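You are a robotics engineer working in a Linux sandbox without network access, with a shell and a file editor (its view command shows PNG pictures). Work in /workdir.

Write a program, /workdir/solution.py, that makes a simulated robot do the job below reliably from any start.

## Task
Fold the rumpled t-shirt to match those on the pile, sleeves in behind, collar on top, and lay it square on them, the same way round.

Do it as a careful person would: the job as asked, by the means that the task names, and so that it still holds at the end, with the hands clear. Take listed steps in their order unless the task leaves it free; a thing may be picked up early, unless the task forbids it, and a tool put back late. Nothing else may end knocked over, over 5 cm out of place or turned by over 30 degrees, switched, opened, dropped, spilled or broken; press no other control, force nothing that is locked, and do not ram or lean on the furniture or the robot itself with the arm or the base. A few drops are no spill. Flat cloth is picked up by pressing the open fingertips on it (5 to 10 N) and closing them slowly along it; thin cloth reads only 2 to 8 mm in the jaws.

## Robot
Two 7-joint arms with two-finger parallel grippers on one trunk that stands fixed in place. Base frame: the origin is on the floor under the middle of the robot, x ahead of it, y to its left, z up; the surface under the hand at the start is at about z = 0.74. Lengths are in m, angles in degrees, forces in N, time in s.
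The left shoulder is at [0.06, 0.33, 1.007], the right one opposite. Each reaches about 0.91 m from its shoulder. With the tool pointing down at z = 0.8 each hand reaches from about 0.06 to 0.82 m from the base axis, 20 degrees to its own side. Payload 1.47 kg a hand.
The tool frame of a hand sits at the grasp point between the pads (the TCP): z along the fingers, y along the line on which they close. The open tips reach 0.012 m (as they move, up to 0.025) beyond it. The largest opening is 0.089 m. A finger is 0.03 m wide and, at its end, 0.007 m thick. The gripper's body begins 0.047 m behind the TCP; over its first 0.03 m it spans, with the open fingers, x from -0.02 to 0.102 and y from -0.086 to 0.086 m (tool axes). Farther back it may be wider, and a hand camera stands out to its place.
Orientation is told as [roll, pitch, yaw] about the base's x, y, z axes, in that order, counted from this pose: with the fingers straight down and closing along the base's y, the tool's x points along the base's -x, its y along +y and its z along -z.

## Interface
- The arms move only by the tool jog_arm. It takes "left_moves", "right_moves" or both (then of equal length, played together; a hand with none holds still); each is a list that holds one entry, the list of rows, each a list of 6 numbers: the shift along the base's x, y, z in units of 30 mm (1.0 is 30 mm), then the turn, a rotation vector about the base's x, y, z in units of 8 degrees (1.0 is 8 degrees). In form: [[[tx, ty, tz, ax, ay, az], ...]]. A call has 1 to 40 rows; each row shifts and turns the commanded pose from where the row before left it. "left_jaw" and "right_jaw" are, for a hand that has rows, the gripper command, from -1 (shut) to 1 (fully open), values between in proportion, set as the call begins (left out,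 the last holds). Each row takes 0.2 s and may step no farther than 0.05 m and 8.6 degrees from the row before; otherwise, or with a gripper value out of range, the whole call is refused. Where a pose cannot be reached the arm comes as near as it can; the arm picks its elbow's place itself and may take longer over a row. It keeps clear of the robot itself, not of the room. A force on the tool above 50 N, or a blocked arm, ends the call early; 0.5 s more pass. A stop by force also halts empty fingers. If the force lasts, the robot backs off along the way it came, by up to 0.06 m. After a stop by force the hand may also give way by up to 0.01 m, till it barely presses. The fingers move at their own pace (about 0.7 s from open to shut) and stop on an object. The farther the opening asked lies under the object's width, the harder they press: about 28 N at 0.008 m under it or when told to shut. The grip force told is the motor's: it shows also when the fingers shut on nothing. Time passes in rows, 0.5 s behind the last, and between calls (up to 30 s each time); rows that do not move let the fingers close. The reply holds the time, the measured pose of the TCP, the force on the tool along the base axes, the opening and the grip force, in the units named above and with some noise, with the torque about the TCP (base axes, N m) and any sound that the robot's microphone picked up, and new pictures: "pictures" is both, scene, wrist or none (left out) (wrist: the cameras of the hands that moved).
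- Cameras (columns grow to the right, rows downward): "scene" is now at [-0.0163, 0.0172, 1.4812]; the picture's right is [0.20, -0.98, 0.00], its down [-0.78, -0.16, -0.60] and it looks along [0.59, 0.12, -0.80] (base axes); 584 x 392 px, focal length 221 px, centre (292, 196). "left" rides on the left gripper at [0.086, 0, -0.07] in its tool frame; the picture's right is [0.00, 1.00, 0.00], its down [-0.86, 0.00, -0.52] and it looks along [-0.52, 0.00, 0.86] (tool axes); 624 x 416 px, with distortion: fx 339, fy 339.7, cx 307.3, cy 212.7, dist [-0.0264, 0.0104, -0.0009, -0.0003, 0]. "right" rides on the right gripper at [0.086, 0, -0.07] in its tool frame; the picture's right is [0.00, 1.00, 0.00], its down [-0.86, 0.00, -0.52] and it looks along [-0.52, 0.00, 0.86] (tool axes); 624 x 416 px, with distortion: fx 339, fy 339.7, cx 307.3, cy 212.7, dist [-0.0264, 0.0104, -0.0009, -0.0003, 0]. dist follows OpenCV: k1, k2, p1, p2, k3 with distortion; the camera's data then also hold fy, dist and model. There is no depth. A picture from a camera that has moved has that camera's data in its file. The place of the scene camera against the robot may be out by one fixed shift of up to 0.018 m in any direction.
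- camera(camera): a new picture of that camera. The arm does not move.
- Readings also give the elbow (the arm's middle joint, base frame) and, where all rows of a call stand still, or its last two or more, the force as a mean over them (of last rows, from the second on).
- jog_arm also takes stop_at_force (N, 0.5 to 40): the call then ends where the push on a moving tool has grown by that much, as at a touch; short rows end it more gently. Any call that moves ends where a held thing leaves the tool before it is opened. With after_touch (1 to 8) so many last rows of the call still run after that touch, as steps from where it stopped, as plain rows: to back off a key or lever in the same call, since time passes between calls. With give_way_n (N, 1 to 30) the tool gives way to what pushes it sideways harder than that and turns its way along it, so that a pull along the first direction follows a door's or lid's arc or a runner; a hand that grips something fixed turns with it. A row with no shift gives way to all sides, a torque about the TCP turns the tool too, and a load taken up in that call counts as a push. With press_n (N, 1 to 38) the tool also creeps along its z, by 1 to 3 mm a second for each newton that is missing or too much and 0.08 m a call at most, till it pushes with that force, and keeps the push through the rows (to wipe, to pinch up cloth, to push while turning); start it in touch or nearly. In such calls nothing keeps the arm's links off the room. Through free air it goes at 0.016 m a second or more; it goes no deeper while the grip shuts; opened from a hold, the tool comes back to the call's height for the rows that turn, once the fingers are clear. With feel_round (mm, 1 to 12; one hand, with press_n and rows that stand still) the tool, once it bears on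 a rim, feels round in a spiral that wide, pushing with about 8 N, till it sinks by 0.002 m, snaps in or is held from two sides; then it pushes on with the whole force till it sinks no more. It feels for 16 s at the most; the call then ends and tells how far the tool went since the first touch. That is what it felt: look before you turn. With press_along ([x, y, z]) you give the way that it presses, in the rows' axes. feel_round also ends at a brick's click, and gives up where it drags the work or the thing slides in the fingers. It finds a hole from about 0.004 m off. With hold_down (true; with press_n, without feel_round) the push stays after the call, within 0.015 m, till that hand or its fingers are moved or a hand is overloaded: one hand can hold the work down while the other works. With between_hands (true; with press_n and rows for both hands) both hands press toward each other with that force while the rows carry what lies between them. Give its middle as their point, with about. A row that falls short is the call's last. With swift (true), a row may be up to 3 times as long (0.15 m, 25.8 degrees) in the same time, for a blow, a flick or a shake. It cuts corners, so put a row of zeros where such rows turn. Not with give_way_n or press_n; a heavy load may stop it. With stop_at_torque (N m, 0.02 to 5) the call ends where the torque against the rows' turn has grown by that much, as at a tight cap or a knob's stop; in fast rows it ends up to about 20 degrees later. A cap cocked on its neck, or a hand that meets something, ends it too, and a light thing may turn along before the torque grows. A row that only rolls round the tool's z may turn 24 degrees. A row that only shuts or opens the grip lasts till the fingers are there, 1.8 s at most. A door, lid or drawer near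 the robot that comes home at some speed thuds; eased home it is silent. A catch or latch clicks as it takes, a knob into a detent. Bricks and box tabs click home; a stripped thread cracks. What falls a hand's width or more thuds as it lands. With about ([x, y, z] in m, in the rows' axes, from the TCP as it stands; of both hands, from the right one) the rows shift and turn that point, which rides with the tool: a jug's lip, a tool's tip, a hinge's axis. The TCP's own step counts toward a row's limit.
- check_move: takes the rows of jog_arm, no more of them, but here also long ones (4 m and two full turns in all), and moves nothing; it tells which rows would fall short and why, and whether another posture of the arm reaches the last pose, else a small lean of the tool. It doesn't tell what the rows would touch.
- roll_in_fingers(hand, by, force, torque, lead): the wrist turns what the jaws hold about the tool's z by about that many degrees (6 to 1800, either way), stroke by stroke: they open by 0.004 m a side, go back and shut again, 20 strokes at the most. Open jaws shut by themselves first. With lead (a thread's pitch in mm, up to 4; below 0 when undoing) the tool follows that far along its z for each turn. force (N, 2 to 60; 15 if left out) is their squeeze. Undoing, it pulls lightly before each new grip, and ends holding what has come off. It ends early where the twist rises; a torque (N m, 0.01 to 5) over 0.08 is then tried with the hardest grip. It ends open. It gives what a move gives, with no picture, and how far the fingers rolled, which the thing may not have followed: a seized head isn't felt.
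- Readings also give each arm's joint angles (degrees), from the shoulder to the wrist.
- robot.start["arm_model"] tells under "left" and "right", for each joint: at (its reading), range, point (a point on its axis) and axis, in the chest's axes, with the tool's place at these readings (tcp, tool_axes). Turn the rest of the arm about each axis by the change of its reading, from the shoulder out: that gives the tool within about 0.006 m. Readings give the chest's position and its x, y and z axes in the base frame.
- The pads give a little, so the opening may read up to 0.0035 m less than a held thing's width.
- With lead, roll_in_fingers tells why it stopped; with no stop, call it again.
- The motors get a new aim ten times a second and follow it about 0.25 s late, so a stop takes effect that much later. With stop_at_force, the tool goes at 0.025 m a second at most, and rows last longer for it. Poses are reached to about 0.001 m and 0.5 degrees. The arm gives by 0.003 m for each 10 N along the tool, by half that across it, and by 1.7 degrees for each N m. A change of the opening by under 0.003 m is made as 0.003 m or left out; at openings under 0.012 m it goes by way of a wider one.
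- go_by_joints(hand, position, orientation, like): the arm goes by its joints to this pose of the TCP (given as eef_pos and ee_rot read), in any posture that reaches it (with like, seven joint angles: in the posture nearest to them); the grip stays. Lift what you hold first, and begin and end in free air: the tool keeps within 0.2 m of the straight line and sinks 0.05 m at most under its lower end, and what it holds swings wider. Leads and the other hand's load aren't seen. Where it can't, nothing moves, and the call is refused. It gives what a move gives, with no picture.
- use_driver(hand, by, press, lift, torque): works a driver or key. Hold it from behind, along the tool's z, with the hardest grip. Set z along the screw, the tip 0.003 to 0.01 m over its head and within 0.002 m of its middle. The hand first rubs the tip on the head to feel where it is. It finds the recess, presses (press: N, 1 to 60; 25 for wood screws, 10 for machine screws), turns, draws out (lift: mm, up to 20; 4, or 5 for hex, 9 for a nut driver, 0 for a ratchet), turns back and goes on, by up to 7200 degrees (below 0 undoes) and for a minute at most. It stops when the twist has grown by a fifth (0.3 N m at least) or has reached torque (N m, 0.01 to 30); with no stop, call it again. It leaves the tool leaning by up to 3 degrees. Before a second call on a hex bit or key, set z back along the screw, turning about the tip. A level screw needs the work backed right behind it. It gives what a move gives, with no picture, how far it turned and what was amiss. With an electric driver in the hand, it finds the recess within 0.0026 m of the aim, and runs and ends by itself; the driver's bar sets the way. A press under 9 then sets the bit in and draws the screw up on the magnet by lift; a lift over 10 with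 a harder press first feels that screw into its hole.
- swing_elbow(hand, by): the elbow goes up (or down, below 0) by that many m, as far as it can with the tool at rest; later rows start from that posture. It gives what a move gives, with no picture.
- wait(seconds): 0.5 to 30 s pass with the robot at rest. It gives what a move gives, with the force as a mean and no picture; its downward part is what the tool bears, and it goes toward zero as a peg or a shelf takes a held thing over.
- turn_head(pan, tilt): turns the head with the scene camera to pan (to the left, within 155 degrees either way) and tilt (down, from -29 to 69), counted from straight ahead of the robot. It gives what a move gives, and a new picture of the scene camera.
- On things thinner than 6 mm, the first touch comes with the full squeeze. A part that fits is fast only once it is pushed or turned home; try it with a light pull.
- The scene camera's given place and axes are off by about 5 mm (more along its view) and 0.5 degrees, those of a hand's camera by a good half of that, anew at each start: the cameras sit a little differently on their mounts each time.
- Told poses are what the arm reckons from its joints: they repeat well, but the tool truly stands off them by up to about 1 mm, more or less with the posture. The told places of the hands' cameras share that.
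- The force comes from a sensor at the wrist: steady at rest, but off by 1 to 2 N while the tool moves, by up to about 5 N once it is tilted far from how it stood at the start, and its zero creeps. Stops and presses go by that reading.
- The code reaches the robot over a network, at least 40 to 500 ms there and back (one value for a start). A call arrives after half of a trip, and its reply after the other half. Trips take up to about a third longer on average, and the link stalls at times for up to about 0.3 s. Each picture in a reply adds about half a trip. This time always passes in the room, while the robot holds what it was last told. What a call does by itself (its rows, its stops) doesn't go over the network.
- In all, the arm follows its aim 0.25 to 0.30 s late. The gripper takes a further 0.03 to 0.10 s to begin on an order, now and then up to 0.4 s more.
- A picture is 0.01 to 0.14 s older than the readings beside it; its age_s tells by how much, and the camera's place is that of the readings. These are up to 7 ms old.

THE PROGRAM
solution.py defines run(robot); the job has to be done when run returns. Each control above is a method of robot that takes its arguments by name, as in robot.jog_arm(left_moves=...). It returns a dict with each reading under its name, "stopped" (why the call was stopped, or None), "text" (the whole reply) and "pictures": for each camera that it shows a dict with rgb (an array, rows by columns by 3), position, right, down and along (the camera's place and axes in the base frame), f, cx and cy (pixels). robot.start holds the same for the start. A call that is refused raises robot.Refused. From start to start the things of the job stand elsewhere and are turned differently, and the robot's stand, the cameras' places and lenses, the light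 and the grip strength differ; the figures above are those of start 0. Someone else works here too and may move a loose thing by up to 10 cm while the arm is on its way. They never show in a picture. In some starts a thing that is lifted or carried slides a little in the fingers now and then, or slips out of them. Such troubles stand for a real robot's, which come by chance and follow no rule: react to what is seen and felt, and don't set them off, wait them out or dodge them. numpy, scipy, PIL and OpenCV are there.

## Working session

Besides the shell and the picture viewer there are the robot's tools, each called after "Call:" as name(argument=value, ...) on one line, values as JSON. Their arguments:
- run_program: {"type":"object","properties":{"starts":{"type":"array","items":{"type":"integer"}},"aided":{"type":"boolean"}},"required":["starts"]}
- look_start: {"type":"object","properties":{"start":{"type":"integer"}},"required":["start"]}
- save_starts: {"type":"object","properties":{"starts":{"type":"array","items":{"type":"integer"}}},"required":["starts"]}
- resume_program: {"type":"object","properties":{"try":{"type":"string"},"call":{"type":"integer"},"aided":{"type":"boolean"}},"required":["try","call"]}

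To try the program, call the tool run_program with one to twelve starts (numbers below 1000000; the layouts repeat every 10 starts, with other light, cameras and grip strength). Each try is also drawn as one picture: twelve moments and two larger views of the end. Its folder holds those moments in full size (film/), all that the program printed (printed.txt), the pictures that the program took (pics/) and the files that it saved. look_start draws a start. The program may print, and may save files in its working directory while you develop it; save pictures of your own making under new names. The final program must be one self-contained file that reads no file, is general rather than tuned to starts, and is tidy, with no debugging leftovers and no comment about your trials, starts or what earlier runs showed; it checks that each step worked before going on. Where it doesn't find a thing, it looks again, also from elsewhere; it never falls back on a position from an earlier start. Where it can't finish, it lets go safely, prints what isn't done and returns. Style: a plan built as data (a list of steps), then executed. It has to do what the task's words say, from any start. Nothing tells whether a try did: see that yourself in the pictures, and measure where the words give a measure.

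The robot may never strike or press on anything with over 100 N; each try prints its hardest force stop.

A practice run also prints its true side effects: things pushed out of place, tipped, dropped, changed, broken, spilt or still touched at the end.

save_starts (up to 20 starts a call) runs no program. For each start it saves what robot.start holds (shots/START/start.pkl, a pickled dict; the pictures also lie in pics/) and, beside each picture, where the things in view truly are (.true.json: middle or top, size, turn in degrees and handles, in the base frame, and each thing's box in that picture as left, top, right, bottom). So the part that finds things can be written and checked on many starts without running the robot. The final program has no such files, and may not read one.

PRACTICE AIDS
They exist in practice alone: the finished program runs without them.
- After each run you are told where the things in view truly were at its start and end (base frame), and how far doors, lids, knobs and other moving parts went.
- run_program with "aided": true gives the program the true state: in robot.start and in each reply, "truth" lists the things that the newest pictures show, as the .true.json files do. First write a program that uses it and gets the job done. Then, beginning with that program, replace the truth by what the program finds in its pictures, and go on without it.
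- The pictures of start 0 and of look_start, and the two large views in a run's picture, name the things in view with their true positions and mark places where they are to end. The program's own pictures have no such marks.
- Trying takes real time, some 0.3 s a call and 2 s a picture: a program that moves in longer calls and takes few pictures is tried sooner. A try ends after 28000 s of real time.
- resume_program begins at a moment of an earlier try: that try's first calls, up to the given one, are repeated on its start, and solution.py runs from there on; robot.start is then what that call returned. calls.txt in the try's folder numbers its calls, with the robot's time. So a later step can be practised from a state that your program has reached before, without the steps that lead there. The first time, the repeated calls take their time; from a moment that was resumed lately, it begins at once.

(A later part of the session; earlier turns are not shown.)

```bash
cd /workdir/dev; cat b5_job.py
```

```text
# ---------------------------------------------------------------- the job

NARROW, WIDE = 0.03, 0.045   # openings for a pinch at a flat edge and on thick cloth
PILE_TOP = TABLE + 0.041


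def either_closing(*pairs):
    """Grips for the left and right hand at each pair of places, closing across the line between them or along it."""
    return [{"left": (a, heading(a - b) + turn), "right": (b, heading(a - b) + turn)} for a, b in pairs for turn in (90, 0)]


class Job:
    def __init__(self, robot):
        self.hands = Hands(robot)
        self.arm = self.hands.arm
        self.near, self.middle = 0.33, 0.03
        self.doing = "find the shirt and the pile"
        self.slack = 1.0
        self.laid_by = self.last_hold = None
        self.ends = cycle((0, 180))
        self.shapeless = 0
        self.remedies = cycle([Job.hold_sleeves, Job.hold_hem, Job.hold_sleeves, Job.hold_side, Job.hold_sleeves, Job.open_out])
        self.doubled = self.on_pile = self.patted = self.pile_moved = False

    # ---- looking

    def views(self, back):
        for h in HANDS:
            p = pose((self.near + 0.01 - back, self.middle + SIDE[h] * (0.17 + back)), 1.3 + back, 180, (42, 0))
            swings = np.array([0, -0.05, 0.05, -0.1, 0.1])
            q = self.arm[h].postures(np.tile(p, (len(swings), 1)), swings)
            self.hands.go_by_joints(h, p, q[np.argmin(self.arm[h].risk(q, self.hands.wall - 0.03) + np.abs(swings))])
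        pictures = self.hands.stay(HANDS, 1, {h: 0 for h in HANDS}, pictures="wrist")["pictures"]
        return [View(pictures[h]) for h in HANDS]

    def search(self, find):
        """Runs a finder on new pictures and, if it finds nothing, on pictures from elsewhere."""
        try:
            return find(self.views(0))
        except Trouble:
            return find(self.views(0.06))

    def survey(self):
        self.bench = b = self.search(Bench)
        self.hands.wall, self.near, self.middle = b.wall, max(b.front + 0.02, 0.33), b.middle
        self.centre = float(np.clip(0, b.right + 0.3, b.left - 0.3))
        self.pile_at = b.pile_at
        log("bench", np.round([b.front, b.wall, b.left, b.right], 3))
        self.look_at_pile()
        self.home, self.width = self.pile, self.pile.size[1] - 0.001
        if self.pile.own(GRID[self.print].mean(0))[0] > 0:
            raise Trouble("the pile does not lie with its collars away from the robot")
        self.look()

    def look(self):
        self.search(self.find_shirt)
        if area(self.pile.region(-0.02) & self.seen[0].wood) > 0.002:
            self.look_at_pile()
            self.search(self.find_shirt)

    def look_at_pile(self):
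        """Looks from close by where the pile stands aside, else with both cameras."""
        if self.pile_at[1] > self.middle + 0.3:
            p = pose((max(self.pile_at[0] - 0.1, 0.36), self.pile_at[1] - 0.06), 1.12, 180, (30, 6))
            with suppress(Trouble):
                route = self.hands.prepare([{"left": [p, p + UP * 0.01]}])
                reply = self.hands.reach(part(route, 0, 1), {"left": JAW_SPAN}, rest=2, pictures="wrist")
                return self.find_pile([View(reply["pictures"]["left"])])
        self.search(self.find_pile)

    def look_at_both(self):
        self.look_at_pile()
        if not self.on_pile:
            self.look()

    def find_shirt(self, views):
        a, b = views
        found = blobs((a.cloth | b.cloth) & ~a.wood & ~b.wood & ~self.pile.region(0.02), 0.01)
        if not found:
            raise Trouble("the shirt is not in view")
        self.note(views, found[0])

    def find_pile(self, views):
        views = [View(v.camera, PILE_TOP + (0.014 if self.on_pile else -0.011)) for v in views]
        found = blobs(agreed(views, "cloth") & (self.on_pile | (GRID[..., 0] < self.pile_at[0] + 0.15)), 0.02)
        if not found:
            raise Trouble("the pile is not in view")
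        self.note(views, min(found, key=lambda m: np.linalg.norm(GRID[m].mean(0) - self.pile_at)))
        self.pile = Box(self.mask, 0)
        self.pile_at = self.pile.middle
        boxlog("pile", self, self.pile)

    def note(self, views, mask):
        self.seen, self.mask = views, mask
        self.print = mask & agreed(views, "print", 0.004)
        self.face_up = area(self.print) > 3.5e-4
        log("area", round(area(self.mask), 4), "print", round(area(self.print), 4))

    def creases(self, region):
        return np.mean([view.creases(region & grown(self.mask, -0.014)) for view in self.seen])

    def inward(self, xy):
        near = self.mask & (np.linalg.norm(GRID - xy, axis=2) < 0.05)
        return unit(GRID[near if near.any() else self.mask].mean(0) - xy)

    def bulk(self, xy):
        return area(self.mask & (np.linalg.norm(GRID - xy, axis=2) < 0.08))

    def edge_grip(self, xy, out, inset):
        """The point that far inside the outline, on the line through xy along the heading `out`."""
        line = xy + np.outer(np.arange(-0.05, 0.05, 0.001), toward(out))
        cells = np.clip(np.round(to_cell(line)).astype(int), 0, np.array(MAP_SHAPE[::-1]) - 1)
        inside = line[self.mask[cells[:, 1], cells[:, 0]]]
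        return (inside[-1] if len(inside) else xy) - toward(out) * inset

    # ---- handling

    def aloft(self, hand, p):
        """A pose above p in free air, on the hand's own side."""
        side = SIDE[hand]
        y = min(side * max(side * p[1], side * self.middle + 0.16), self.hands.wall - 0.2)
        return self.arm[hand].leaning((np.clip(p[0], 0.44, 0.66), y), TABLE + 0.27, p[3])

    def approach(self, choices, width, either_way=True):
        """Picks one of the routes and brings the fingers over its head; returns it."""
        whole = lambda h, r: [self.aloft(h, r[0]), r[0] + UP * 0.06, *r, r[-1] + UP * 0.06, self.aloft(h, r[-1])]
        routes = self.hands.prepare(({h: whole(h, r) for h, r in routes.items()} for routes in choices), either_way)
        self.hands.reach(part(routes, 0, 2), {h: width for h in routes}, speed=0.45)
        return part(routes, 2, -2)

    def take(self, choices, width):
        """Pinches the cloth at the head of one of the routes; returns the rest of it."""
        routes = self.approach(choices, width)
        self.hands.reach({h: [r[0] + UP * 0.008] for h, r in routes.items()})
        self.laid_by = None
        missed = self.hands.pinch(list(routes))
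        if missed:
            log("MISSED", missed)
            deeper = {h: routes[h][0] + np.r_[self.inward(routes[h][0][:2]) * 0.008, 0.008, 0, 0, 0] for h in missed}
            self.hands.stay(missed, 2, {h: 0.02 for h in missed})
            self.hands.reach({h: [routes[h][0] + UP * 0.03] for h in missed})
            self.hands.reach({h: [p + UP * 0.03, p + UP * 0.03, p] for h, p in deeper.items()}, {h: width + 0.012 for h in missed})
            if self.hands.pinch(missed):
                raise Trouble("a pinch caught no cloth")
        return part(routes, 1)

    def let_go(self, ways, width=0.035):
        """Opens the fingers and leaves, at first along the ways."""
        def route(hand):
            p = self.hands.pose(hand)
            for share in (1, 0.5, 0):
                away = [self.arm[hand].eased(p + pose(np.multiply(ways[hand], share), z, 0)) for z in (0.005, 0.06)]
                if np.linalg.norm(away[0][4:]) < 48:
                    break
            return [p, p, *away]

        self.hands.move({h: route(h) for h in ways}, {h: max(width, self.hands.now[h + "_opening"]) for h in ways})
        self.hands.move({h: [self.aloft(h, self.hands.pose(h))] for h in ways}, speed=0.45)

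    def free_hands(self):
        """After a mishap: puts down on the table what the hands hold, and lifts them clear."""
        high = [h for h in HANDS if self.hands.holds(h) and self.hands.pose(h)[2] > TABLE + 0.2]
        low = [h for h in HANDS if self.hands.pose(h)[2] < TABLE + 0.2]
        if len(high) == 1:
            hand, other = high[0], HANDS[high[0] == "left"]
            p = self.hands.pose(other)
            self.hands.move({other: [self.arm[other].leaning((0.42, self.middle + SIDE[other] * 0.28), 1.2, p[3])]}, {other: WIDE})
            self.hands.move(self.lay_routes({hand: self.hands.pose(hand)[3]}, 0.08, self.middle, 0.46))
        elif high:
            span = min(np.linalg.norm(self.hands.pose("left")[:3] - self.hands.pose("right")[:3]), 0.3)
            self.hands.move(self.lay_routes({h: self.hands.pose(h)[3] for h in HANDS}, span, self.middle, 0.42))
        if high or low:
            self.let_go({h: (0, 0) for h in high or low})

    # ---- spreading

    def lay_routes(self, yaws, span, y, length, away=False):
        """From the hanging shirt to the end of laying it down, toward the robot or away from it."""
        at = lambda x, z: {h: self.arm[h].leaning((x, y + SIDE[h] * span / 2), z, yaw) for h, yaw in yaws.items()}
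        far, high = self.near + length + 0.06, TABLE + length + 0.04
        if away:
            edge, end = max(self.bench.front + 0.005, 0.3), np.clip(self.bench.front + 0.45, 0.77, 0.828)
            stops = [at(0.5, high), at(edge - 0.06, TABLE + 0.52), at(edge + 0.01, TABLE + 0.41), at(end - 0.08, TABLE + 0.09), at(end, TABLE + 0.045)]
        else:
            while not all(self.arm[h].reaches(p) for h, p in at(far, high).items()):
                far -= 0.01
            stops = [at(0.5, high), at(far, high), at(far - 0.07, high - 0.09), at(self.near + 0.1, TABLE + 0.09), at(self.near + 0.02, TABLE + 0.045)]
        return {h: [s[h] for s in stops] for h in yaws}

    def spread(self, choices, y, length, width, away=False):
        """Holds the shirt up by two points, draws them taut and lays it down. A choice gives each hand's place and closing heading."""
        def routes_for(grips):
            line = grips["left"][0] - grips["right"][0]
            poses = {h: self.arm[h].pinch_pose(xy, closing, width) for h, (xy, closing) in grips.items()}
            lay = self.lay_routes({h: p[3] + wrapped(90 - heading(line)) for h, p in poses.items()}, np.linalg.norm(line), y, length, away)
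            return {h: [p, self.arm[h].leaning(p[:2], TABLE + 0.14, p[3]), *lay[h]] for h, p in poses.items()}

        routes = self.take(map(routes_for, choices), width)
        self.hands.carry(part(routes, 0, 2), speed=0.4)
        self.hands.move({h: [self.arm[h].leaning((r[1][0], y + SIDE[h] * 0.33), r[1][2], r[1][3])] for h, r in routes.items()}, stop_at_force=3)
        if not all(self.hands.holds(h) for h in HANDS):
            raise Trouble("the cloth slipped out of the fingers")
        span = np.linalg.norm(self.hands.pose("left")[:3] - self.hands.pose("right")[:3]) - 0.012
        log("span", span)
        self.hands.carry(self.lay_routes({h: r[1][3] for h, r in routes.items()}, span, y, length, away))
        self.let_go({h: (0.035 if away else -0.02, 0) for h in HANDS}, 0.03 if away else 0.06)

    def open_out(self):
        """Spreads a shirt of no clear shape: by its farthest ends or, once laid down, by what hung lowest."""
        edge = outline(self.mask & (GRID[..., 0] > self.bench.front + 0.005))[::2]
        low, (deep, wide) = edge[edge[:, 0] < self.near + 0.09], np.ptp(edge, axis=0)
        corners = [edge[np.argmax(edge @ [1, side])] for side in (1, -1)]
        if self.laid_by is None or not len(low):
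            gaps = np.linalg.norm(edge[:, None] - edge, axis=2)
            ends, keep = edge[list(np.unravel_index(gaps.argmax(), gaps.shape))], HANDS
        elif deep > max(1.15 * wide, 0.38) and corners[0][1] - corners[1][1] > 0.15:
            ends, keep = corners, HANDS
        else:
            old = {h: low[np.argmax(SIDE[h] * low[:, 1] - 0.5 * low[:, 0])] for h in self.laid_by}
            kept = min(old, key=lambda h: self.bulk(old[h]))
            ends = [edge[np.argmax(edge @ [1, 0.2 * SIDE[kept]])], old[kept]]
            keep = [HANDS[int(ends[0][1] < ends[1][1])]]
        left, right = sorted((p + self.inward(p) * 0.022 for p in ends), key=lambda p: -p[1])
        self.spread(either_closing((left, right), (right, left)), self.middle - 0.05 * sum(SIDE[h] for h in keep), 0.42, WIDE)
        self.laid_by = keep

    def hang(self):
        """Lifts the shirt with one hand, off the pile or the table, so that it falls open, and lets it down where there is room."""
        edge, first = outline(self.mask), next(self.ends)
        rays = edge - GRID[self.mask].mean(0)

        def route(hand, xy, closing):
            arm = self.arm[hand]
            grip = arm.pinch_pose(xy, closing, WIDE, z=PILE_TOP + 0.008 if self.on_pile else TABLE + 0.006)
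            up = [arm.leaning((min(xy[0], x), xy[1]), TABLE + z, grip[3]) for x, z in ((1, 0.14), (0.66, 0.54))]
            if self.pile_is_home():
                return [grip, *up, *self.lay_routes({hand: grip[3]}, 0.16, self.middle, 0.5)[hand]]
            return [grip, *up] + [arm.leaning((self.pile_at[0] + 0.28, self.centre), TABLE + z, grip[3]) for z in (0.54, 0.08)]

        def choices():
            for out in (toward(first), -toward(first)):
                xy = edge[np.argmax(rays @ out - np.abs(rays[:, 1]))] - out * 0.018
                for hand in sorted(HANDS, key=lambda h: -SIDE[h] * xy[1]):
                    yield from ({hand: route(hand, xy, closing)} for closing in (0, 40, -40))

        routes = self.take(choices(), WIDE)
        self.hands.carry(routes, speed=0.3)
        self.let_go({h: (0, 0) for h in routes}, 0.06)
        self.doubled = self.on_pile = False

    def unfold(self):
        """Holds the doubled shirt up by the corners of its hem, which show beyond its shoulders."""
        edge = outline(self.mask)
        ends = [self.edge_grip(edge[np.argmax(edge @ [1, 0.6 * side])] - [0, 0.012 * side], 0, 0.006) for side in (1, -1)]
        self.spread(either_closing(ends), self.centre, 0.46, NARROW)

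    def hem_grip(self, side):
        return self.edge_grip(self.fit.corner("hem", side) - toward(self.fit.angle + 90 * side) * 0.011, self.fit.angle + 180, 0.008)

    def hold_hem(self):
        """Holds the shirt up by its hem and lays it face down, with the collar toward the robot."""
        fit, sides = self.fit, dict(zip(HANDS, (1, -1) if self.face_up else (-1, 1)))
        by_hem = {h: (self.hem_grip(s), fit.angle) for h, s in sides.items()}
        by_sides = {h: (self.edge_grip(fit.corner("hem", s) + toward(fit.angle) * 0.014, fit.angle + 90 * s, 0.008), fit.angle + 90) for h, s in sides.items()}
        self.spread([by_hem, by_sides], self.centre, 0.46, NARROW, away=True)

    def hold_sleeves(self):
        """Holds the shirt up by its sleeves, so that its body hangs true and its hem falls open."""
        fit, side = self.fit, 1 if self.face_up else -1
        tips = [self.edge_grip(fit.rigid(fit.tip(s)), fit.angle + 90 * s, 0.016) for s in (side, -side)]
        self.spread(either_closing(tips), self.middle, 0.42, WIDE)

    def hold_side(self):
        """Holds the shirt up by a shoulder and the corner of the hem below it, and lays it crosswise, face up if it can."""
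        fit, side = self.fit, 1 if self.face_up else -1
        for way, s in ((1, side), (-1, -side), (1, -side), (-1, side)):
            ends = self.edge_grip(fit.place([0.432, s * 0.15]), fit.angle, 0.014), self.hem_grip(s)
            with suppress(NoWay):
                return self.spread(either_closing(ends[::way]), self.middle + 0.04 * way, 0.44, WIDE)
        raise NoWay("neither side of the shirt can be held")

    def flatten(self):
        """Lifts the shirt and lays it down again, by the first hold that suits how it lies and that the arms can take."""
        self.shapeless = 0 if self.is_spread() else self.shapeless + 1
        if self.doubled:
            holds = [Job.unfold, Job.open_out, Job.hang]
        elif self.shapeless:
            holds = [Job.open_out, Job.hang] if self.shapeless % 8 else [Job.hang, Job.open_out]
        else:
            again = self.last_hold is Job.hold_hem and not self.face_up
            holds = [next(self.remedies) if again else Job.hold_hem, Job.hold_side, Job.open_out, Job.hang]
        self.doubled = False
        for self.last_hold in holds:
            log("HOLD", self.last_hold.__name__)
            with suppress(NoWay):
                return self.last_hold(self)

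    def is_spread(self):
        self.fit = fit = Fit.best(self.mask)
        hem = np.linalg.norm(fit.corner("hem", 1) - fit.corner("hem", -1))
        fitlog(fit)
        log("hem", round(hem, 3))
        return fit.overlap > 0.69 and hem > 0.255

    def is_flat(self):
        if not self.is_spread() or self.face_up:
            return False
        fit, slack = self.fit, self.slack
        body = drawn(fit.rigid(np.array([[0, -0.172], [0, 0.172], [0.42, 0.172], [0.42, -0.172]])))
        bare, creases = area(body & ~self.mask) / area(body), self.creases(grown(body, -0.026))
        log("flat bare %.3f creases %.0f" % (bare, creases * 1e4), "tips", fit.tip(1).round(3), fit.tip(-1).round(3))
        return (abs(wrapped(fit.angle - 180)) < 8 * slack and fit.overlap > 0.86 and bare < 0.035 * slack and creases < 0.0042 * slack
                and abs(fit.rigid([0.24, 0])[1] - self.centre) < 0.06 and fit.rigid([0.48, 0])[0] > self.bench.front - 0.03
                and min(side * fit.tip(side)[1] for side in (1, -1)) > 0.186)

    # ---- folding

    def fold_over(self, choices, width, rise, least=0.01):
        """Carries the cloth over in an arc. A choice gives each hand's place, closing heading, least lean and goal."""
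        def route(hand, xy, closing, lean, goal):
            arm, height = self.arm[hand], max(rise * np.linalg.norm(goal - xy) / 2 - 0.015, least)
            grip = arm.pinch_pose(xy, closing, width, lean)
            arc = (0.08, 0.4), (0.28, 0.85), (0.5, 1), (0.72, 0.85), (0.92, 0.4), (1, 0)
            way = [arm.leaning(xy + (goal - xy) * f, TABLE + 0.04 + up * height, grip[3], lean) for f, up in arc]
            return [grip] + [p if lean else arm.holding(p[:2], p[2] - 0.02, p[3]) for p in way]

        routes = self.take(({h: route(h, *grip) for h, grip in grips.items()} for grips in choices), width)
        self.hands.carry(routes, speed=0.16)
        self.let_go({h: unit(r[-1][:2] - r[0][:2]) * 0.015 for h, r in routes.items()}, 0.04)

    def fold_side(self, side):
        """Folds one side, with its sleeve, onto the back."""
        fit, (own, other) = self.fit, HANDS[::-side]
        out, tip = fit.angle + 90 * side, fit.tip(side)
        if side < 0:
            self.neck = fit.neck()
        up, across = fit.own(self.neck)
        log("neck", self.neck.round(3), round(across, 3))
        skew = np.clip(across / up, -0.06, 0.06)

        def mirrored(xy):
            x, y = fit.own(xy)
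            return fit.rigid([x, 2 * skew * x + side * (self.width + 0.016) - y])

        def grips(up, slant, lean):
            hem = self.edge_grip(fit.corner("hem", side) + toward(fit.angle) * up, out, 0.008)
            cuff = self.edge_grip(fit.rigid(tip - [0.004, 0]), fit.angle + slant * side, 0.012)
            return {other: (cuff, fit.angle + slant * side, lean, mirrored(cuff)), own: (hem, out, 0, mirrored(hem))}

        choices = (grips(up, *cuff) for up in (0.022, 0.05, 0.08) for cuff in ((50, 25), (50, 35), (35, 35)))
        self.fold_over(choices, NARROW, 0.75, 0.01 if abs(tip[1]) > 0.235 else 0.05)

    def side_folded(self, side):
        half = self.width / 2
        fit = Fit(self.mask, self.fit.angle, half if side > 0 else 1, -half)
        up, across = (fit.own(fit.edge) * [1, side]).T
        jut, dent = across.max() - half, half - np.percentile(across[(np.abs(up - 0.225) <= 0.175) & (across >= 0)], 5)
        fitlog(fit)
        log("side jut %.3f dent %.3f" % (jut, dent))
        if fit.overlap < 0.85 or jut > 0.018 * self.slack or dent > 0.024 * self.slack or self.face_up:
            return False
        self.fit = fit
        return True

    def fold_collar(self):
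        """Folds the collar end over onto the hem, so that the chest comes on top."""
        box = Box(self.mask, wrapped(self.fit.angle - 180))
        own = box.own(box.edge)
        neck, hem = np.percentile(own[:, 0], [0.5, 94])
        sides = lambda a, b: np.percentile(own[(own[:, 0] > a) & (own[:, 0] < b), 1], [20, 80])
        top, bottom = sides(neck + 0.04, neck + 0.09), sides(hem - 0.1, hem - 0.03)
        aside = np.clip(box.own(self.neck)[1] - top.mean(), -0.015, 0.015)
        log("collar", top, bottom, neck, hem, aside)

        def grip(side, slant):
            corner, closing = box.place([neck + 0.036, top.mean() + side * (np.ptp(top) / 2 - 0.012)]), box.angle - side * slant
            xy = self.edge_grip(corner, closing + 180, 0.018)
            x, y = box.own(xy) - [neck, top.mean()]
            return xy, closing, 0, box.place([hem - 0.005 - x, bottom.mean() - aside + y + side * 0.004])

        self.doubled = True
        self.fold_over(({h: grip(SIDE[h], slant) for h in HANDS} for slant in (25, 0, 45)), 0.036, 0.45)

    def is_neat(self, box, over):
        """Whether what was last seen is as square as the pile, at most that much larger, and shows the chest."""
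        excess = box.size - self.home.size
        return (self.face_up and np.all((excess > -0.018 * self.slack) & (excess < np.array(over) * self.slack)) and box.jut < 0.018 * self.slack
                and abs(box.own(GRID[self.print].mean(0))[1]) < 0.02 * self.slack)

    def is_packet(self):
        self.packet = Box(self.mask, wrapped(self.fit.angle - 180))
        boxlog("packet", self, self.packet)
        return self.is_neat(self.packet, (0.022, 0.026))

    # ---- stacking

    def slide_pile(self, way, angle):
        """Pushes the pile sideways along the way, with the open fingers against its side, and leaves it at that angle."""
        pile, shift = self.pile, way[-1] - self.pile.middle
        side = 1 if shift[1] > -0.02 else -1
        ahead = 0.004 - 0.11 * np.clip(shift[0] / max(abs(shift[1]), 0.01), -0.4, 0.4)

        def pusher(middle, turn, gap=0.0, lean=0):
            xy = middle + turned([ahead, -side * (self.home.size[1] / 2 + 0.017 + gap)], turn)
            return pose(xy, TABLE + 0.015 + 0.00025 * lean, 90 + turn - side * self.home.flare, (0, lean))

        first = pusher(pile.middle, angle, 0.03) if side > 0 else pusher(pile.middle, pile.angle, 0.012, lean=8)
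        route = [first] + [pusher(xy + [0.15 * shift[0], 0], angle) for xy in way]
        log("slide", np.round(route, 3)[:, :4].tolist())
        routes = self.approach([{"left": route}], JAW_SPAN, either_way=False)
        self.hands.reach(part(routes, 0, 1), stop_at_force=8)
        self.pile_moved = True
        try:
            self.hands.reach(part(routes, 1), speed=0.14)
        finally:
            self.pile_at = way[-1] + self.hands.pose("left")[:2] - route[-1][:2]
        self.let_go({"left": (0, -side * 0.012)})

    def station(self):
        """Where the pile has to stand to take the folded shirt: just before its fold."""
        xy = self.packet.place([-self.packet.size[0] / 2 - 0.16, 0])
        return np.array([min(xy[0], self.home.middle[0]), xy[1]])

    def fetch_pile(self):
        goal = self.station()
        self.look_at_pile()
        if not self.pile_moved:
            self.home = self.pile
        self.slide_pile([xy for xy in (goal + [0, 0.24], goal) if xy[1] < self.pile_at[1] - 0.1 or xy is goal], self.packet.angle)

    def pile_is_fetched(self):
        off = self.pile.middle - self.station()
        log("station off", off.round(3))
        return not self.on_pile and np.all(np.abs(off) < [0.05, 0.03]) and abs(self.pile.angle - self.packet.angle) < 10 and self.is_packet()

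    def stack(self):
        """Draws the folded shirt onto the pile by both corners of its fold."""
        packet, pile = self.packet, self.pile

        def route(hand, closing):
            arm, out = self.arm[hand], toward(packet.angle + 139 * SIDE[hand])
            rays = packet.edge - packet.middle
            xy = packet.edge[np.argmax(rays @ out - 3 * np.abs(rays @ turned(out, 90)))] - out * 0.02
            grip = arm.pinch_pose(xy, packet.angle + closing * SIDE[hand], WIDE) + UP * 0.006
            (end, y), yaw = packet.own(xy), grip[3] + pile.angle - packet.angle
            over = (0.12, 0.05), (0, 0.055), (-0.06, 0.04), (end, 0.022)
            return [grip, arm.holding(xy, TABLE + 0.06, grip[3])] + [arm.holding(pile.place([x, y]), PILE_TOP + z, yaw) for x, z in over]

        routes = self.take(({h: route(h, closing) for h in HANDS} for closing in (139, 160, 180)), WIDE)
        self.on_pile, self.patted = True, False
        self.hands.carry(routes, speed=0.16)
        self.let_go({h: (0, 0) for h in HANDS})

    def is_stacked(self):
        return self.on_pile and self.is_neat(self.pile, (0.028, 0.028))

    def pat(self):
        """Pats the shirt all over with the open fingertips, so that it settles on the pile."""
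        self.patted = True
        spots = [self.pile.place([x, y * way]) for x, way in zip((-0.07, 0.025, -0.05, 0.045), cycle((1, -1))) for y in np.linspace(-0.08, 0.08, 5)]
        route = [pose(xy, PILE_TOP + z, self.pile.angle + 90) for xy in spots for z in (0.07, 0.033, 0.033, 0.07, 0.07)]
        self.hands.reach(self.approach([{"left": route}], 0.05))
        self.let_go({"left": (0, 0)})

    def is_settled(self):
        return self.patted and self.is_stacked()

    def return_pile(self):
        self.slide_pile([self.home.middle], self.home.angle)

    def pile_is_home(self):
        return np.linalg.norm(self.pile.middle - self.home.middle) < 0.035 and abs(self.pile.angle - self.home.angle) < 15

    def attempt(self, step):
        log("STEP", step.name)
        try:
            step.act(self)
        except Trouble as trouble:
            log("TROUBLE", trouble)
            with suppress(Trouble):
                self.free_hands()
        step.see(self)


# ---------------------------------------------------------------- the plan

# A step is tried while the shirt is ready for it and until it is done; `see` is the look that follows each try.
Step = namedtuple("Step", "name ready act see done tries")
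always = lambda job: True
left_folded, right_folded = (partial(Job.side_folded, side=s) for s in (-1, 1))
FLATTEN = Step("lay the shirt flat, face down", always, Job.flatten, Job.look, Job.is_flat, 12)
RETURN = Step("slide the pile back", always, Job.return_pile, Job.look_at_pile, Job.pile_is_home, 3)
PLAN = [
    FLATTEN,
    Step("fold the left side in", Job.is_flat, partial(Job.fold_side, side=-1), Job.look, left_folded, 2),
    Step("fold the right side in", left_folded, partial(Job.fold_side, side=1), Job.look, right_folded, 2),
    Step("fold the collar end over", right_folded, Job.fold_collar, Job.look, Job.is_packet, 2),
    Step("slide the pile up to it", Job.is_packet, Job.fetch_pile, Job.look_at_both, Job.pile_is_fetched, 3),
    Step("draw it onto the pile", Job.pile_is_fetched, Job.stack, Job.look_at_both, Job.is_stacked, 2),
    Step("pat it smooth", Job.is_stacked, Job.pat, Job.look_at_pile, Job.is_settled, 1),
    RETURN,
    Step("leave it neat on the pile", always, None, None, Job.is_stacked, 0),
]
AFRESH = [
    Step("take the shirt off the pile", always, Job.hang, Job.look_at_pile, lambda job: not job.on_pile, 3),
    RETURN,
]


PASSES = 8


def work(job, steps):
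    """Does the steps in turn. Returns the first that could not be done and whether it had all its tries, or None."""
    for step in steps:
        tries, job.doing = 0, step.name
        while not step.done(job):
            if tries == step.tries or not step.ready(job):
                return step, tries == step.tries
            job.attempt(step)
            tries += 1
    return None


def execute(job):
    """Goes through the plan, starting afresh where a step goes wrong."""
    for passes_left in reversed(range(PASSES)):
        failed = work(job, PLAN)
        if not failed:
            return
        step, stuck = failed
        log("AFRESH", step.name)
        if not passes_left or step is RETURN or work(job, AFRESH):
            job.doing = step.name
            raise Trouble("it did not come out right")
        job.slack = min(job.slack + 0.05, 1.2)
        job.look()
        if stuck:
            job.attempt(FLATTEN)


def run(robot):
    job = Job(robot)
    try:
        job.survey()
        execute(job)
        print("Done: the shirt lies folded on the pile.")
        log("END None")
    except Trouble as trouble:
        print(f"Not done, from this step on: {job.doing} ({trouble}).")
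        log("END", job.doing, trouble)
        with suppress(Trouble):
            job.free_hands()
        with suppress(Trouble):
            if job.pile_moved and work(job, [RETURN]):
                print("The pile is not back in its place.")
```

```bash
cd /workdir/dev; cat b0_head.py b1_arm.py b2_see.py
```

```text
import math
from collections import namedtuple
from contextlib import suppress
from functools import partial
from itertools import cycle

import cv2
import numpy as np
from scipy import ndimage
from scipy.interpolate import CubicHermiteSpline
from scipy.spatial.transform import Rotation

HANDS = ("left", "right")
SIDE = {"left": 1, "right": -1}
TABLE = 0.74                # height of the table top
JAW_SPAN = 0.089
UP = np.array([0, 0, 1.0, 0, 0, 0])
DOWNWARD = [0, 0, -1]
TURN = np.array([0, 0, 0, 1.0, 0, 0])
TOOL_DOWN = np.diag([-1.0, 1.0, -1.0])
WRIST_BACK, WRIST_ASIDE = 0.247, 0.076   # where the wrist's middle lies from the TCP
ARM_SPAN = 0.626            # shoulder to wrist, a little short of a straight arm
RES = 0.002                 # cell of the table map
MAP_X, MAP_Y = 1.1, 0.9     # its far left corner
MAP_SHAPE = (500, 750)


class Trouble(Exception):
    """A step did not work out."""


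class NoWay(Trouble):
    """The arms cannot take a route; they have not moved."""


# ---------------------------------------------------------------- geometry

def unit(v):
    return np.asarray(v, float) / max(np.linalg.norm(v), 1e-9)


def heading(v):
    return math.degrees(math.atan2(v[1], v[0]))


def wrapped(degrees):
    return (degrees + 180) % 360 - 180


def toward(degrees):
    return np.array([math.cos(math.radians(degrees)), math.sin(math.radians(degrees))])


def pose(xy, z, yaw, lean=(0, 0)):
    """A hand's pose: place, turn about the fingers, and the way and angle by which they lean."""
    return np.array([xy[0], xy[1], z, yaw, lean[0], lean[1]], float)


def rotation(p):
    zero = np.zeros_like(p[..., 3])
    return (Rotation.from_rotvec(np.stack([p[..., 5], -p[..., 4], zero], -1), degrees=True)
            * Rotation.from_rotvec(np.stack([zero, zero, p[..., 3]], -1), degrees=True))


def jaw(width):
    return float(np.clip(2 * width / JAW_SPAN - 1, -1, 1))


def subdivide(routes, stride, twist):
    """Cuts the hands' lists of poses into equally many steps no longer than stride and twist."""
    steps = {h: [r[0]] for h, r in routes.items()}
    for goals in list(zip(*routes.values()))[1:]:
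        legs = {h: goal - steps[h][-1] for h, goal in zip(routes, goals)}
        longest = max(max(np.linalg.norm(d[:3]) / stride, (abs(d[3]) * 1.05 + np.linalg.norm(d[4:])) / twist) for d in legs.values())
        count = max(1, math.ceil(longest - 0.01))
        for h, d in legs.items():
            steps[h] += [steps[h][-1] + d * (i + 1) / count for i in range(count)]
    return {h: np.array(s) for h, s in steps.items()}


class Arm:
    """Kinematics of one arm, to tell what it reaches and where its links will go. Joints come in batches."""

    GIRTH = np.array([0.06, 0.065, 0.055, 0.05, 0.05, 0.06, 0.055, 0.05, 0.05, 0.025, 0.03, 0.03])
    WALL_GAP = np.array([0.055] * 5 + [0.02] * 7)
    HAND = np.array([[0, 0, -0.09], [0.085, 0, -0.063], [0, 0.056, -0.068], [0, -0.056, -0.068]])

    def __init__(self, hand, start):
        model, chest = start["arm_model"][hand], np.array(start["chest position"])
        self.hand = hand
        self.at = np.radians(model["at"])
        self.points = np.array(model["point"]) + chest
        self.axes = np.array([unit(a) for a in model["axis"]])
        self.tcp = np.array(model["tcp"]) + chest
        self.tool = np.array(model["tool_axes"]).T
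        self.range = np.radians(model["range"])
        self.shoulder = self.points[0]

    def forward(self, q):
        turn, shift, points, axes = np.tile(np.eye(3), (len(q), 1, 1)), np.zeros((len(q), 3)), [], []
        for point, axis, angle in zip(self.points, self.axes, (q - self.at).T):
            points.append(turn @ point + shift)
            axes.append(turn @ axis)
            turn = turn @ Rotation.from_rotvec(np.outer(angle, axis)).as_matrix()
            shift = points[-1] - turn @ point
        return turn @ self.tcp + shift, turn @ self.tool, np.stack(points, 1), np.stack(axes, 1)

    def follow(self, q, poses, swing=None, rounds=2):
        """The joints that reach the poses from q by the least change, or with the elbow swung that far to the left."""
        want = rotation(poses).as_matrix() @ TOOL_DOWN
        for _ in range(rounds):
            tcp, tool, points, axes = self.forward(q)
            error = np.c_[poses[:, :3] - tcp, Rotation.from_matrix(want @ tool.swapaxes(1, 2)).as_rotvec()]
            columns = np.dstack([np.cross(axes, tcp[:, None] - points), axes])
            inverse = columns @ np.linalg.inv(columns.swapaxes(1, 2) @ columns + 1e-4 * np.eye(6))
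            step = (inverse @ error[..., None])[..., 0]
            if swing is not None:
                left = np.cross([0, 0, 1.0], unit(poses[0, :3] - self.shoulder))
                pull = np.cross(axes, points[:, 3:4] - points) @ left * (np.arange(7) < 3)
                pull = pull - (inverse @ columns.swapaxes(1, 2) @ pull[..., None])[..., 0]
                step += pull * 25 * (swing - (points[:, 3] - self.shoulder) @ left)[:, None]
            q = q + step * np.minimum(1, 0.3 / (np.abs(step).max(1, keepdims=True) + 1e-9))
        return q

    def postures(self, poses, swing):
        bearing, side = math.radians(heading(poses[0, :2] - self.shoulder[:2])), SIDE[self.hand]
        q = np.array([[-side * bearing, -0.4, 0, 1.9, 0, 1.3, side * (math.radians(p[3] - 180) - bearing)] for p in poses])
        return self.follow(self.follow(q, poses, rounds=10), poses, swing, rounds=30)

    def body(self, q):
        """Middles of the balls (radii: GIRTH) that stand for the arm, and the TCP."""
        tcp, tool, points, _ = self.forward(q)
        elbow, wrist, flange = points[:, 3], points[:, 5], points[:, 6]
        links = [(elbow + self.shoulder) / 2, *(elbow + (wrist - elbow) * f for f in (0, 0.25, 0.5, 0.75, 1)), (wrist + flange) / 2, flange]
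        return np.concatenate([np.stack(links, 1), tcp[:, None] + self.HAND @ tool.swapaxes(1, 2)], 1), tcp

    def risk(self, q, wall):
        """How far each posture comes into the margins of wall, table, head and joint limits, in cm or the like."""
        balls = self.body(q)[0]
        mast = np.linalg.norm(balls[..., :2] - [-0.03, 0], axis=2) - self.GIRTH - 0.1
        room = np.minimum.reduce([wall - self.WALL_GAP - balls[..., 1] - self.GIRTH, 4 * (balls[..., 2] - self.GIRTH - TABLE - 0.005), mast])
        play = np.minimum(q - self.range[:, 0], self.range[:, 1] - q).min(1)
        return 100 * np.maximum(-room.min(1), 0) + 20 * np.maximum(0.2 - play, 0)

    def reaches(self, p):
        fingers = rotation(p).apply([0, 0, -1.0])
        wrist = p[:3] - WRIST_BACK * fingers - self.shoulder
        along = wrist @ fingers
        return math.hypot(along, np.linalg.norm(wrist - along * fingers) - WRIST_ASIDE) < ARM_SPAN

    def eased(self, p):
        """That pose, leaning outward no more than the reach demands."""
        step = pose((0, 0), 0, 0, 3 * unit(p[:2] - self.shoulder[:2]))
        while not self.reaches(p) and np.linalg.norm(p[4:]) < 73:
            p = p + step
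        return p

    def leaning(self, xy, z, yaw, least=0):
        return self.eased(pose(xy, z, yaw, least * unit(np.asarray(xy) - self.shoulder[:2])))

    def holding(self, xy, z, yaw):
        """The pose that has the fingertips at that place."""
        p = self.leaning(xy, z + 0.02, yaw)
        p[:3] = np.r_[xy, z] - rotation(p).apply([0, 0, -0.02])
        return p

    def pinch_pose(self, xy, closing, width, least=0, z=TABLE):
        """Pose with both fingertips level on the surface at xy, closing about along that heading."""
        out = np.asarray(xy) - self.shoulder[:2]
        options = [(abs(off) + angle * 0.7, off, angle) for off in range(-80, 81, 10) for angle in range(least, 46, 5)]
        for _, off, angle in sorted(options):
            yaw = closing + off - 90
            way = toward(yaw) * np.sign(toward(yaw) @ out)
            sin, cos = math.sin(math.radians(angle)), math.cos(math.radians(angle))
            tip = 0.025 - 0.013 * (width / JAW_SPAN) ** 3
            p = pose(xy - way * (0.02 * sin - 0.008 * (angle > 0) * cos), z + tip * cos + 0.009 * sin, yaw, way * angle)
            if self.reaches(p) and self.reaches(p + UP * 0.06):
                break
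        return p


def plan(arms, routes, wall, joints, either_way=True):
    """Picks for each hand the way round of the tool and the first posture that keep its route clearest.

    Returns the risk that remains, and for each hand the turn to add to its route and the joints to start from.
    """
    steps, options = subdivide(routes, 0.06, 12), {}
    for h, route in steps.items():
        arm = arms[h]
        neutral = 180 + heading(route[:, :2].mean(0) - arm.shoulder[:2])
        first = 180 * math.floor((neutral - (route[:, 3].min() + route[:, 3].max()) / 2) / 180)
        turns, swings = (g.ravel() for g in np.meshgrid([first, first + 180] if either_way else [0], [0, -0.05, 0.05, -0.1, 0.1, -0.16, 0.16]))
        q = begin = arm.postures(route[0] + np.outer(turns, TURN), swings)
        risk = np.max([arm.risk(joints[h] + (q - joints[h]) * f, wall) for f in (0.35, 0.7)], 0)
        awkward, balls = np.zeros(len(q)), []
        for p in route:
            q = arm.follow(q, p + np.outer(turns, TURN))
            body, tcp = arm.body(q)
            risk = np.maximum(risk, arm.risk(q, wall) + 1000 * np.maximum(np.linalg.norm(tcp - p[:3], axis=1) - 0.004, 0))
            awkward = np.maximum(awkward, 0.1 * (q[:, 2] ** 2 + q[:, 4] ** 2) + 0.05 * q[:, 6] ** 2)
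            balls.append(body)
        options[h] = turns, begin, risk, awkward, np.stack(balls, 1)
    if len(options) == 1:
        (h, (turns, begin, risk, awkward, _)), = options.items()
        i = np.argmin(risk + awkward)
        return risk[i], {h: (turns[i], begin[i])}
    left, right = options["left"], options["right"]
    gap = np.array([(np.linalg.norm(balls[None, :, :, None] - right[4][:, :, None], axis=4) - Arm.GIRTH[:, None] - Arm.GIRTH).min((1, 2, 3))
                    for balls in left[4]])
    risk = left[2][:, None] + right[2] + 100 * np.maximum(0.04 - gap, 0)
    i, j = np.unravel_index(np.argmin(risk + left[3][:, None] + right[3] - 2 * np.minimum(gap, 0.15)), risk.shape)
    return risk[i, j], {"left": (left[0][i], left[1][i]), "right": (right[0][j], right[1][j])}


# ---------------------------------------------------------------- seeing

def to_cell(xy):
    xy = np.asarray(xy, float)
    return np.stack([(MAP_Y - xy[..., 1]) / RES, (MAP_X - xy[..., 0]) / RES], -1)


def to_place(cell):
    cell = np.asarray(cell, float)
    return np.stack([MAP_X - cell[..., 1] * RES, MAP_Y - cell[..., 0] * RES], -1)


GRID = to_place(np.dstack(np.meshgrid(np.arange(MAP_SHAPE[1]), np.arange(MAP_SHAPE[0]))))


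def project(camera, points):
    d = points - camera["position"]
    depth = np.maximum(d @ camera["along"], 1e-3)
    x, y = np.clip(d @ camera["right"] / depth, -3, 3), np.clip(d @ camera["down"] / depth, -3, 3)
    k1, k2, p1, p2, k3 = camera.get("dist", np.zeros(5))
    r = x * x + y * y
    grow = 1 + r * (k1 + r * (k2 + r * k3))
    x, y = x * grow + 2 * p1 * x * y + p2 * (r + 2 * x * x), y * grow + p1 * (r + 2 * y * y) + 2 * p2 * x * y
    return (camera["f"] * x + camera["cx"]).astype(np.float32), (camera.get("fy", camera["f"]) * y + camera["cy"]).astype(np.float32)


def disc(radius):
    n = 2 * int(round(radius / RES)) + 1
    return cv2.getStructuringElement(cv2.MORPH_ELLIPSE, (n, n))


def grown(mask, by):
    return (cv2.dilate if by > 0 else cv2.erode)(mask.astype(np.uint8), disc(abs(by))) > 0


def blobs(mask, least):
    """The connected parts of a mask that have at least that area, largest first."""
    labels, count = ndimage.label(mask)
    sizes = np.bincount(labels.ravel())[1:] * RES ** 2
    return [labels == i + 1 for i in np.argsort(-sizes) if sizes[i] >= least]


def area(mask):
    return mask.sum() * RES ** 2


def outline(mask):
    contours = cv2.findContours(mask.astype(np.uint8), cv2.RETR_EXTERNAL, cv2.CHAIN_APPROX_NONE)[0]
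    return to_place(max(contours, key=len)[:, 0])


class View:
    """One picture, mapped on the level plane at height z and sorted into wood, cloth and print."""

    def __init__(self, camera, z=TABLE + 0.005):
        self.camera = camera
        picture = cv2.GaussianBlur(camera["rgb"], (0, 0), 0.7).astype(np.float32) + 1
        r, g, b = np.moveaxis(picture, 2, 0)
        hue = (g - b) / np.maximum(r - b, 1)
        warm = (r > 1.1 * g) & (g > 1.25 * b) & (g > 35)
        wooden = warm & (hue > np.percentile(hue[warm], 85) - 0.1) if warm.sum() > 500 else np.ones_like(warm)
        picture *= np.array([165, 125, 75], np.float32) / np.median(picture[wooden], 0)
        u, v = project(camera, np.dstack([GRID, np.full(MAP_SHAPE, z)]))
        self.rgb = cv2.remap(picture, u, v, cv2.INTER_LINEAR)
        r, g, b = np.moveaxis(self.rgb, 2, 0)
        across, down = np.abs(u - camera["cx"]) / camera["f"], (v - camera["cy"]) / camera["f"]
        behind_fingers = (down > 0.08) & (across < 0.1 + 0.35 * down)
        self.seen = (r > 0) & ~behind_fingers
        self.hue = (g - b) / np.maximum(r - b, 1)
        vivid = (r - b > 0.3 * r) & (r > 45)
        self.wood = vivid & (self.hue >= 0.45) & (self.hue < 0.72)
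        orange = vivid & (self.hue < 0.45) & (self.hue > 0.2)
        orange = grown(grown(orange, -0.004), 0.006) & orange
        blue = (g - b < 0.22 * (r - b) + 2) & (r < 1.75 * g) & (r > 0.95 * g) & (g > 30) & (r > 1.1 * g)
        self.cloth = ndimage.binary_fill_holes(orange | (blue & grown(grown(orange, 0.016), -0.016))) & ~grown(grown(self.wood, -0.004), 0.004)
        inner, blueness = grown(self.cloth, -0.008), b / np.maximum(r, 1)
        self.print = inner & (blueness > np.median(blueness[inner]) + 0.1) & (self.hue < np.median(self.hue[inner]) - 0.03) if inner.any() else inner

    def creases(self, region):
        """The area of the shadows that ridges cast within a region of cloth."""
        inside = (region & grown(self.cloth, -0.014)).astype(np.float32)
        light = np.log(np.maximum(self.rgb[..., 0], 1)) * inside
        wide, narrow = (cv2.GaussianBlur(light, (0, 0), s) / np.maximum(cv2.GaussianBlur(inside, (0, 0), s), 1e-3) for s in (8, 1.5))
        return area((wide - narrow) * inside > 0.06)


def agreed(views, layer, slack=0):
    """The cells that some view counts to that layer while no other view that sees them denies it."""
    layers = [getattr(view, layer) for view in views]
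    return np.any(layers, 0) & np.all([grown(cells, slack) | ~view.seen for cells, view in zip(layers, views)], 0)


class Bench:
    """The table's front edge, the wall, the pile and the free room beside it."""

    def __init__(self, views):
        wood = np.any([grown(grown(v.wood | v.cloth, -0.008), 0.008) for v in views], 0)
        top = blobs(wood, 0.2)
        cloths = blobs(views[0].cloth, 0.012)
        if not top or not cloths:
            raise Trouble("the table with the shirts is not in view")
        top = top[0]
        pile = max(cloths, key=lambda m: area(m) / cv2.contourArea(cv2.convexHull(outline(m).astype(np.float32))) + 20 * area(m & views[0].print))
        self.pile_at = GRID[pile].mean(0)
        self.left = GRID[pile][:, 1].min()
        columns = top[:, (GRID[0, :, 1] < self.left) & (GRID[0, :, 1] > self.left - 0.6)]
        self.front = np.median([GRID[c, 0, 0].min() for c in columns.T if c.any()])
        rows = top[np.abs(GRID[:, 0, 0] - self.pile_at[0]) < 0.1]
        self.wall = np.median([GRID[0, r, 1].max() for r in rows if r.any()])
        strip = (GRID[..., 0] > self.front + 0.04) & (GRID[..., 0] < self.front + 0.45) & (GRID[..., 1] < self.left - 0.05)
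        clutter = strip & np.all([~grown(v.wood | grown(v.cloth, 0.01), 0.002) for v in views], 0)
        self.right = max([GRID[m][:, 1].max() for m in blobs(clutter, 2e-4)], default=self.left - 0.75)
        self.middle = (self.left + self.right) / 2
```

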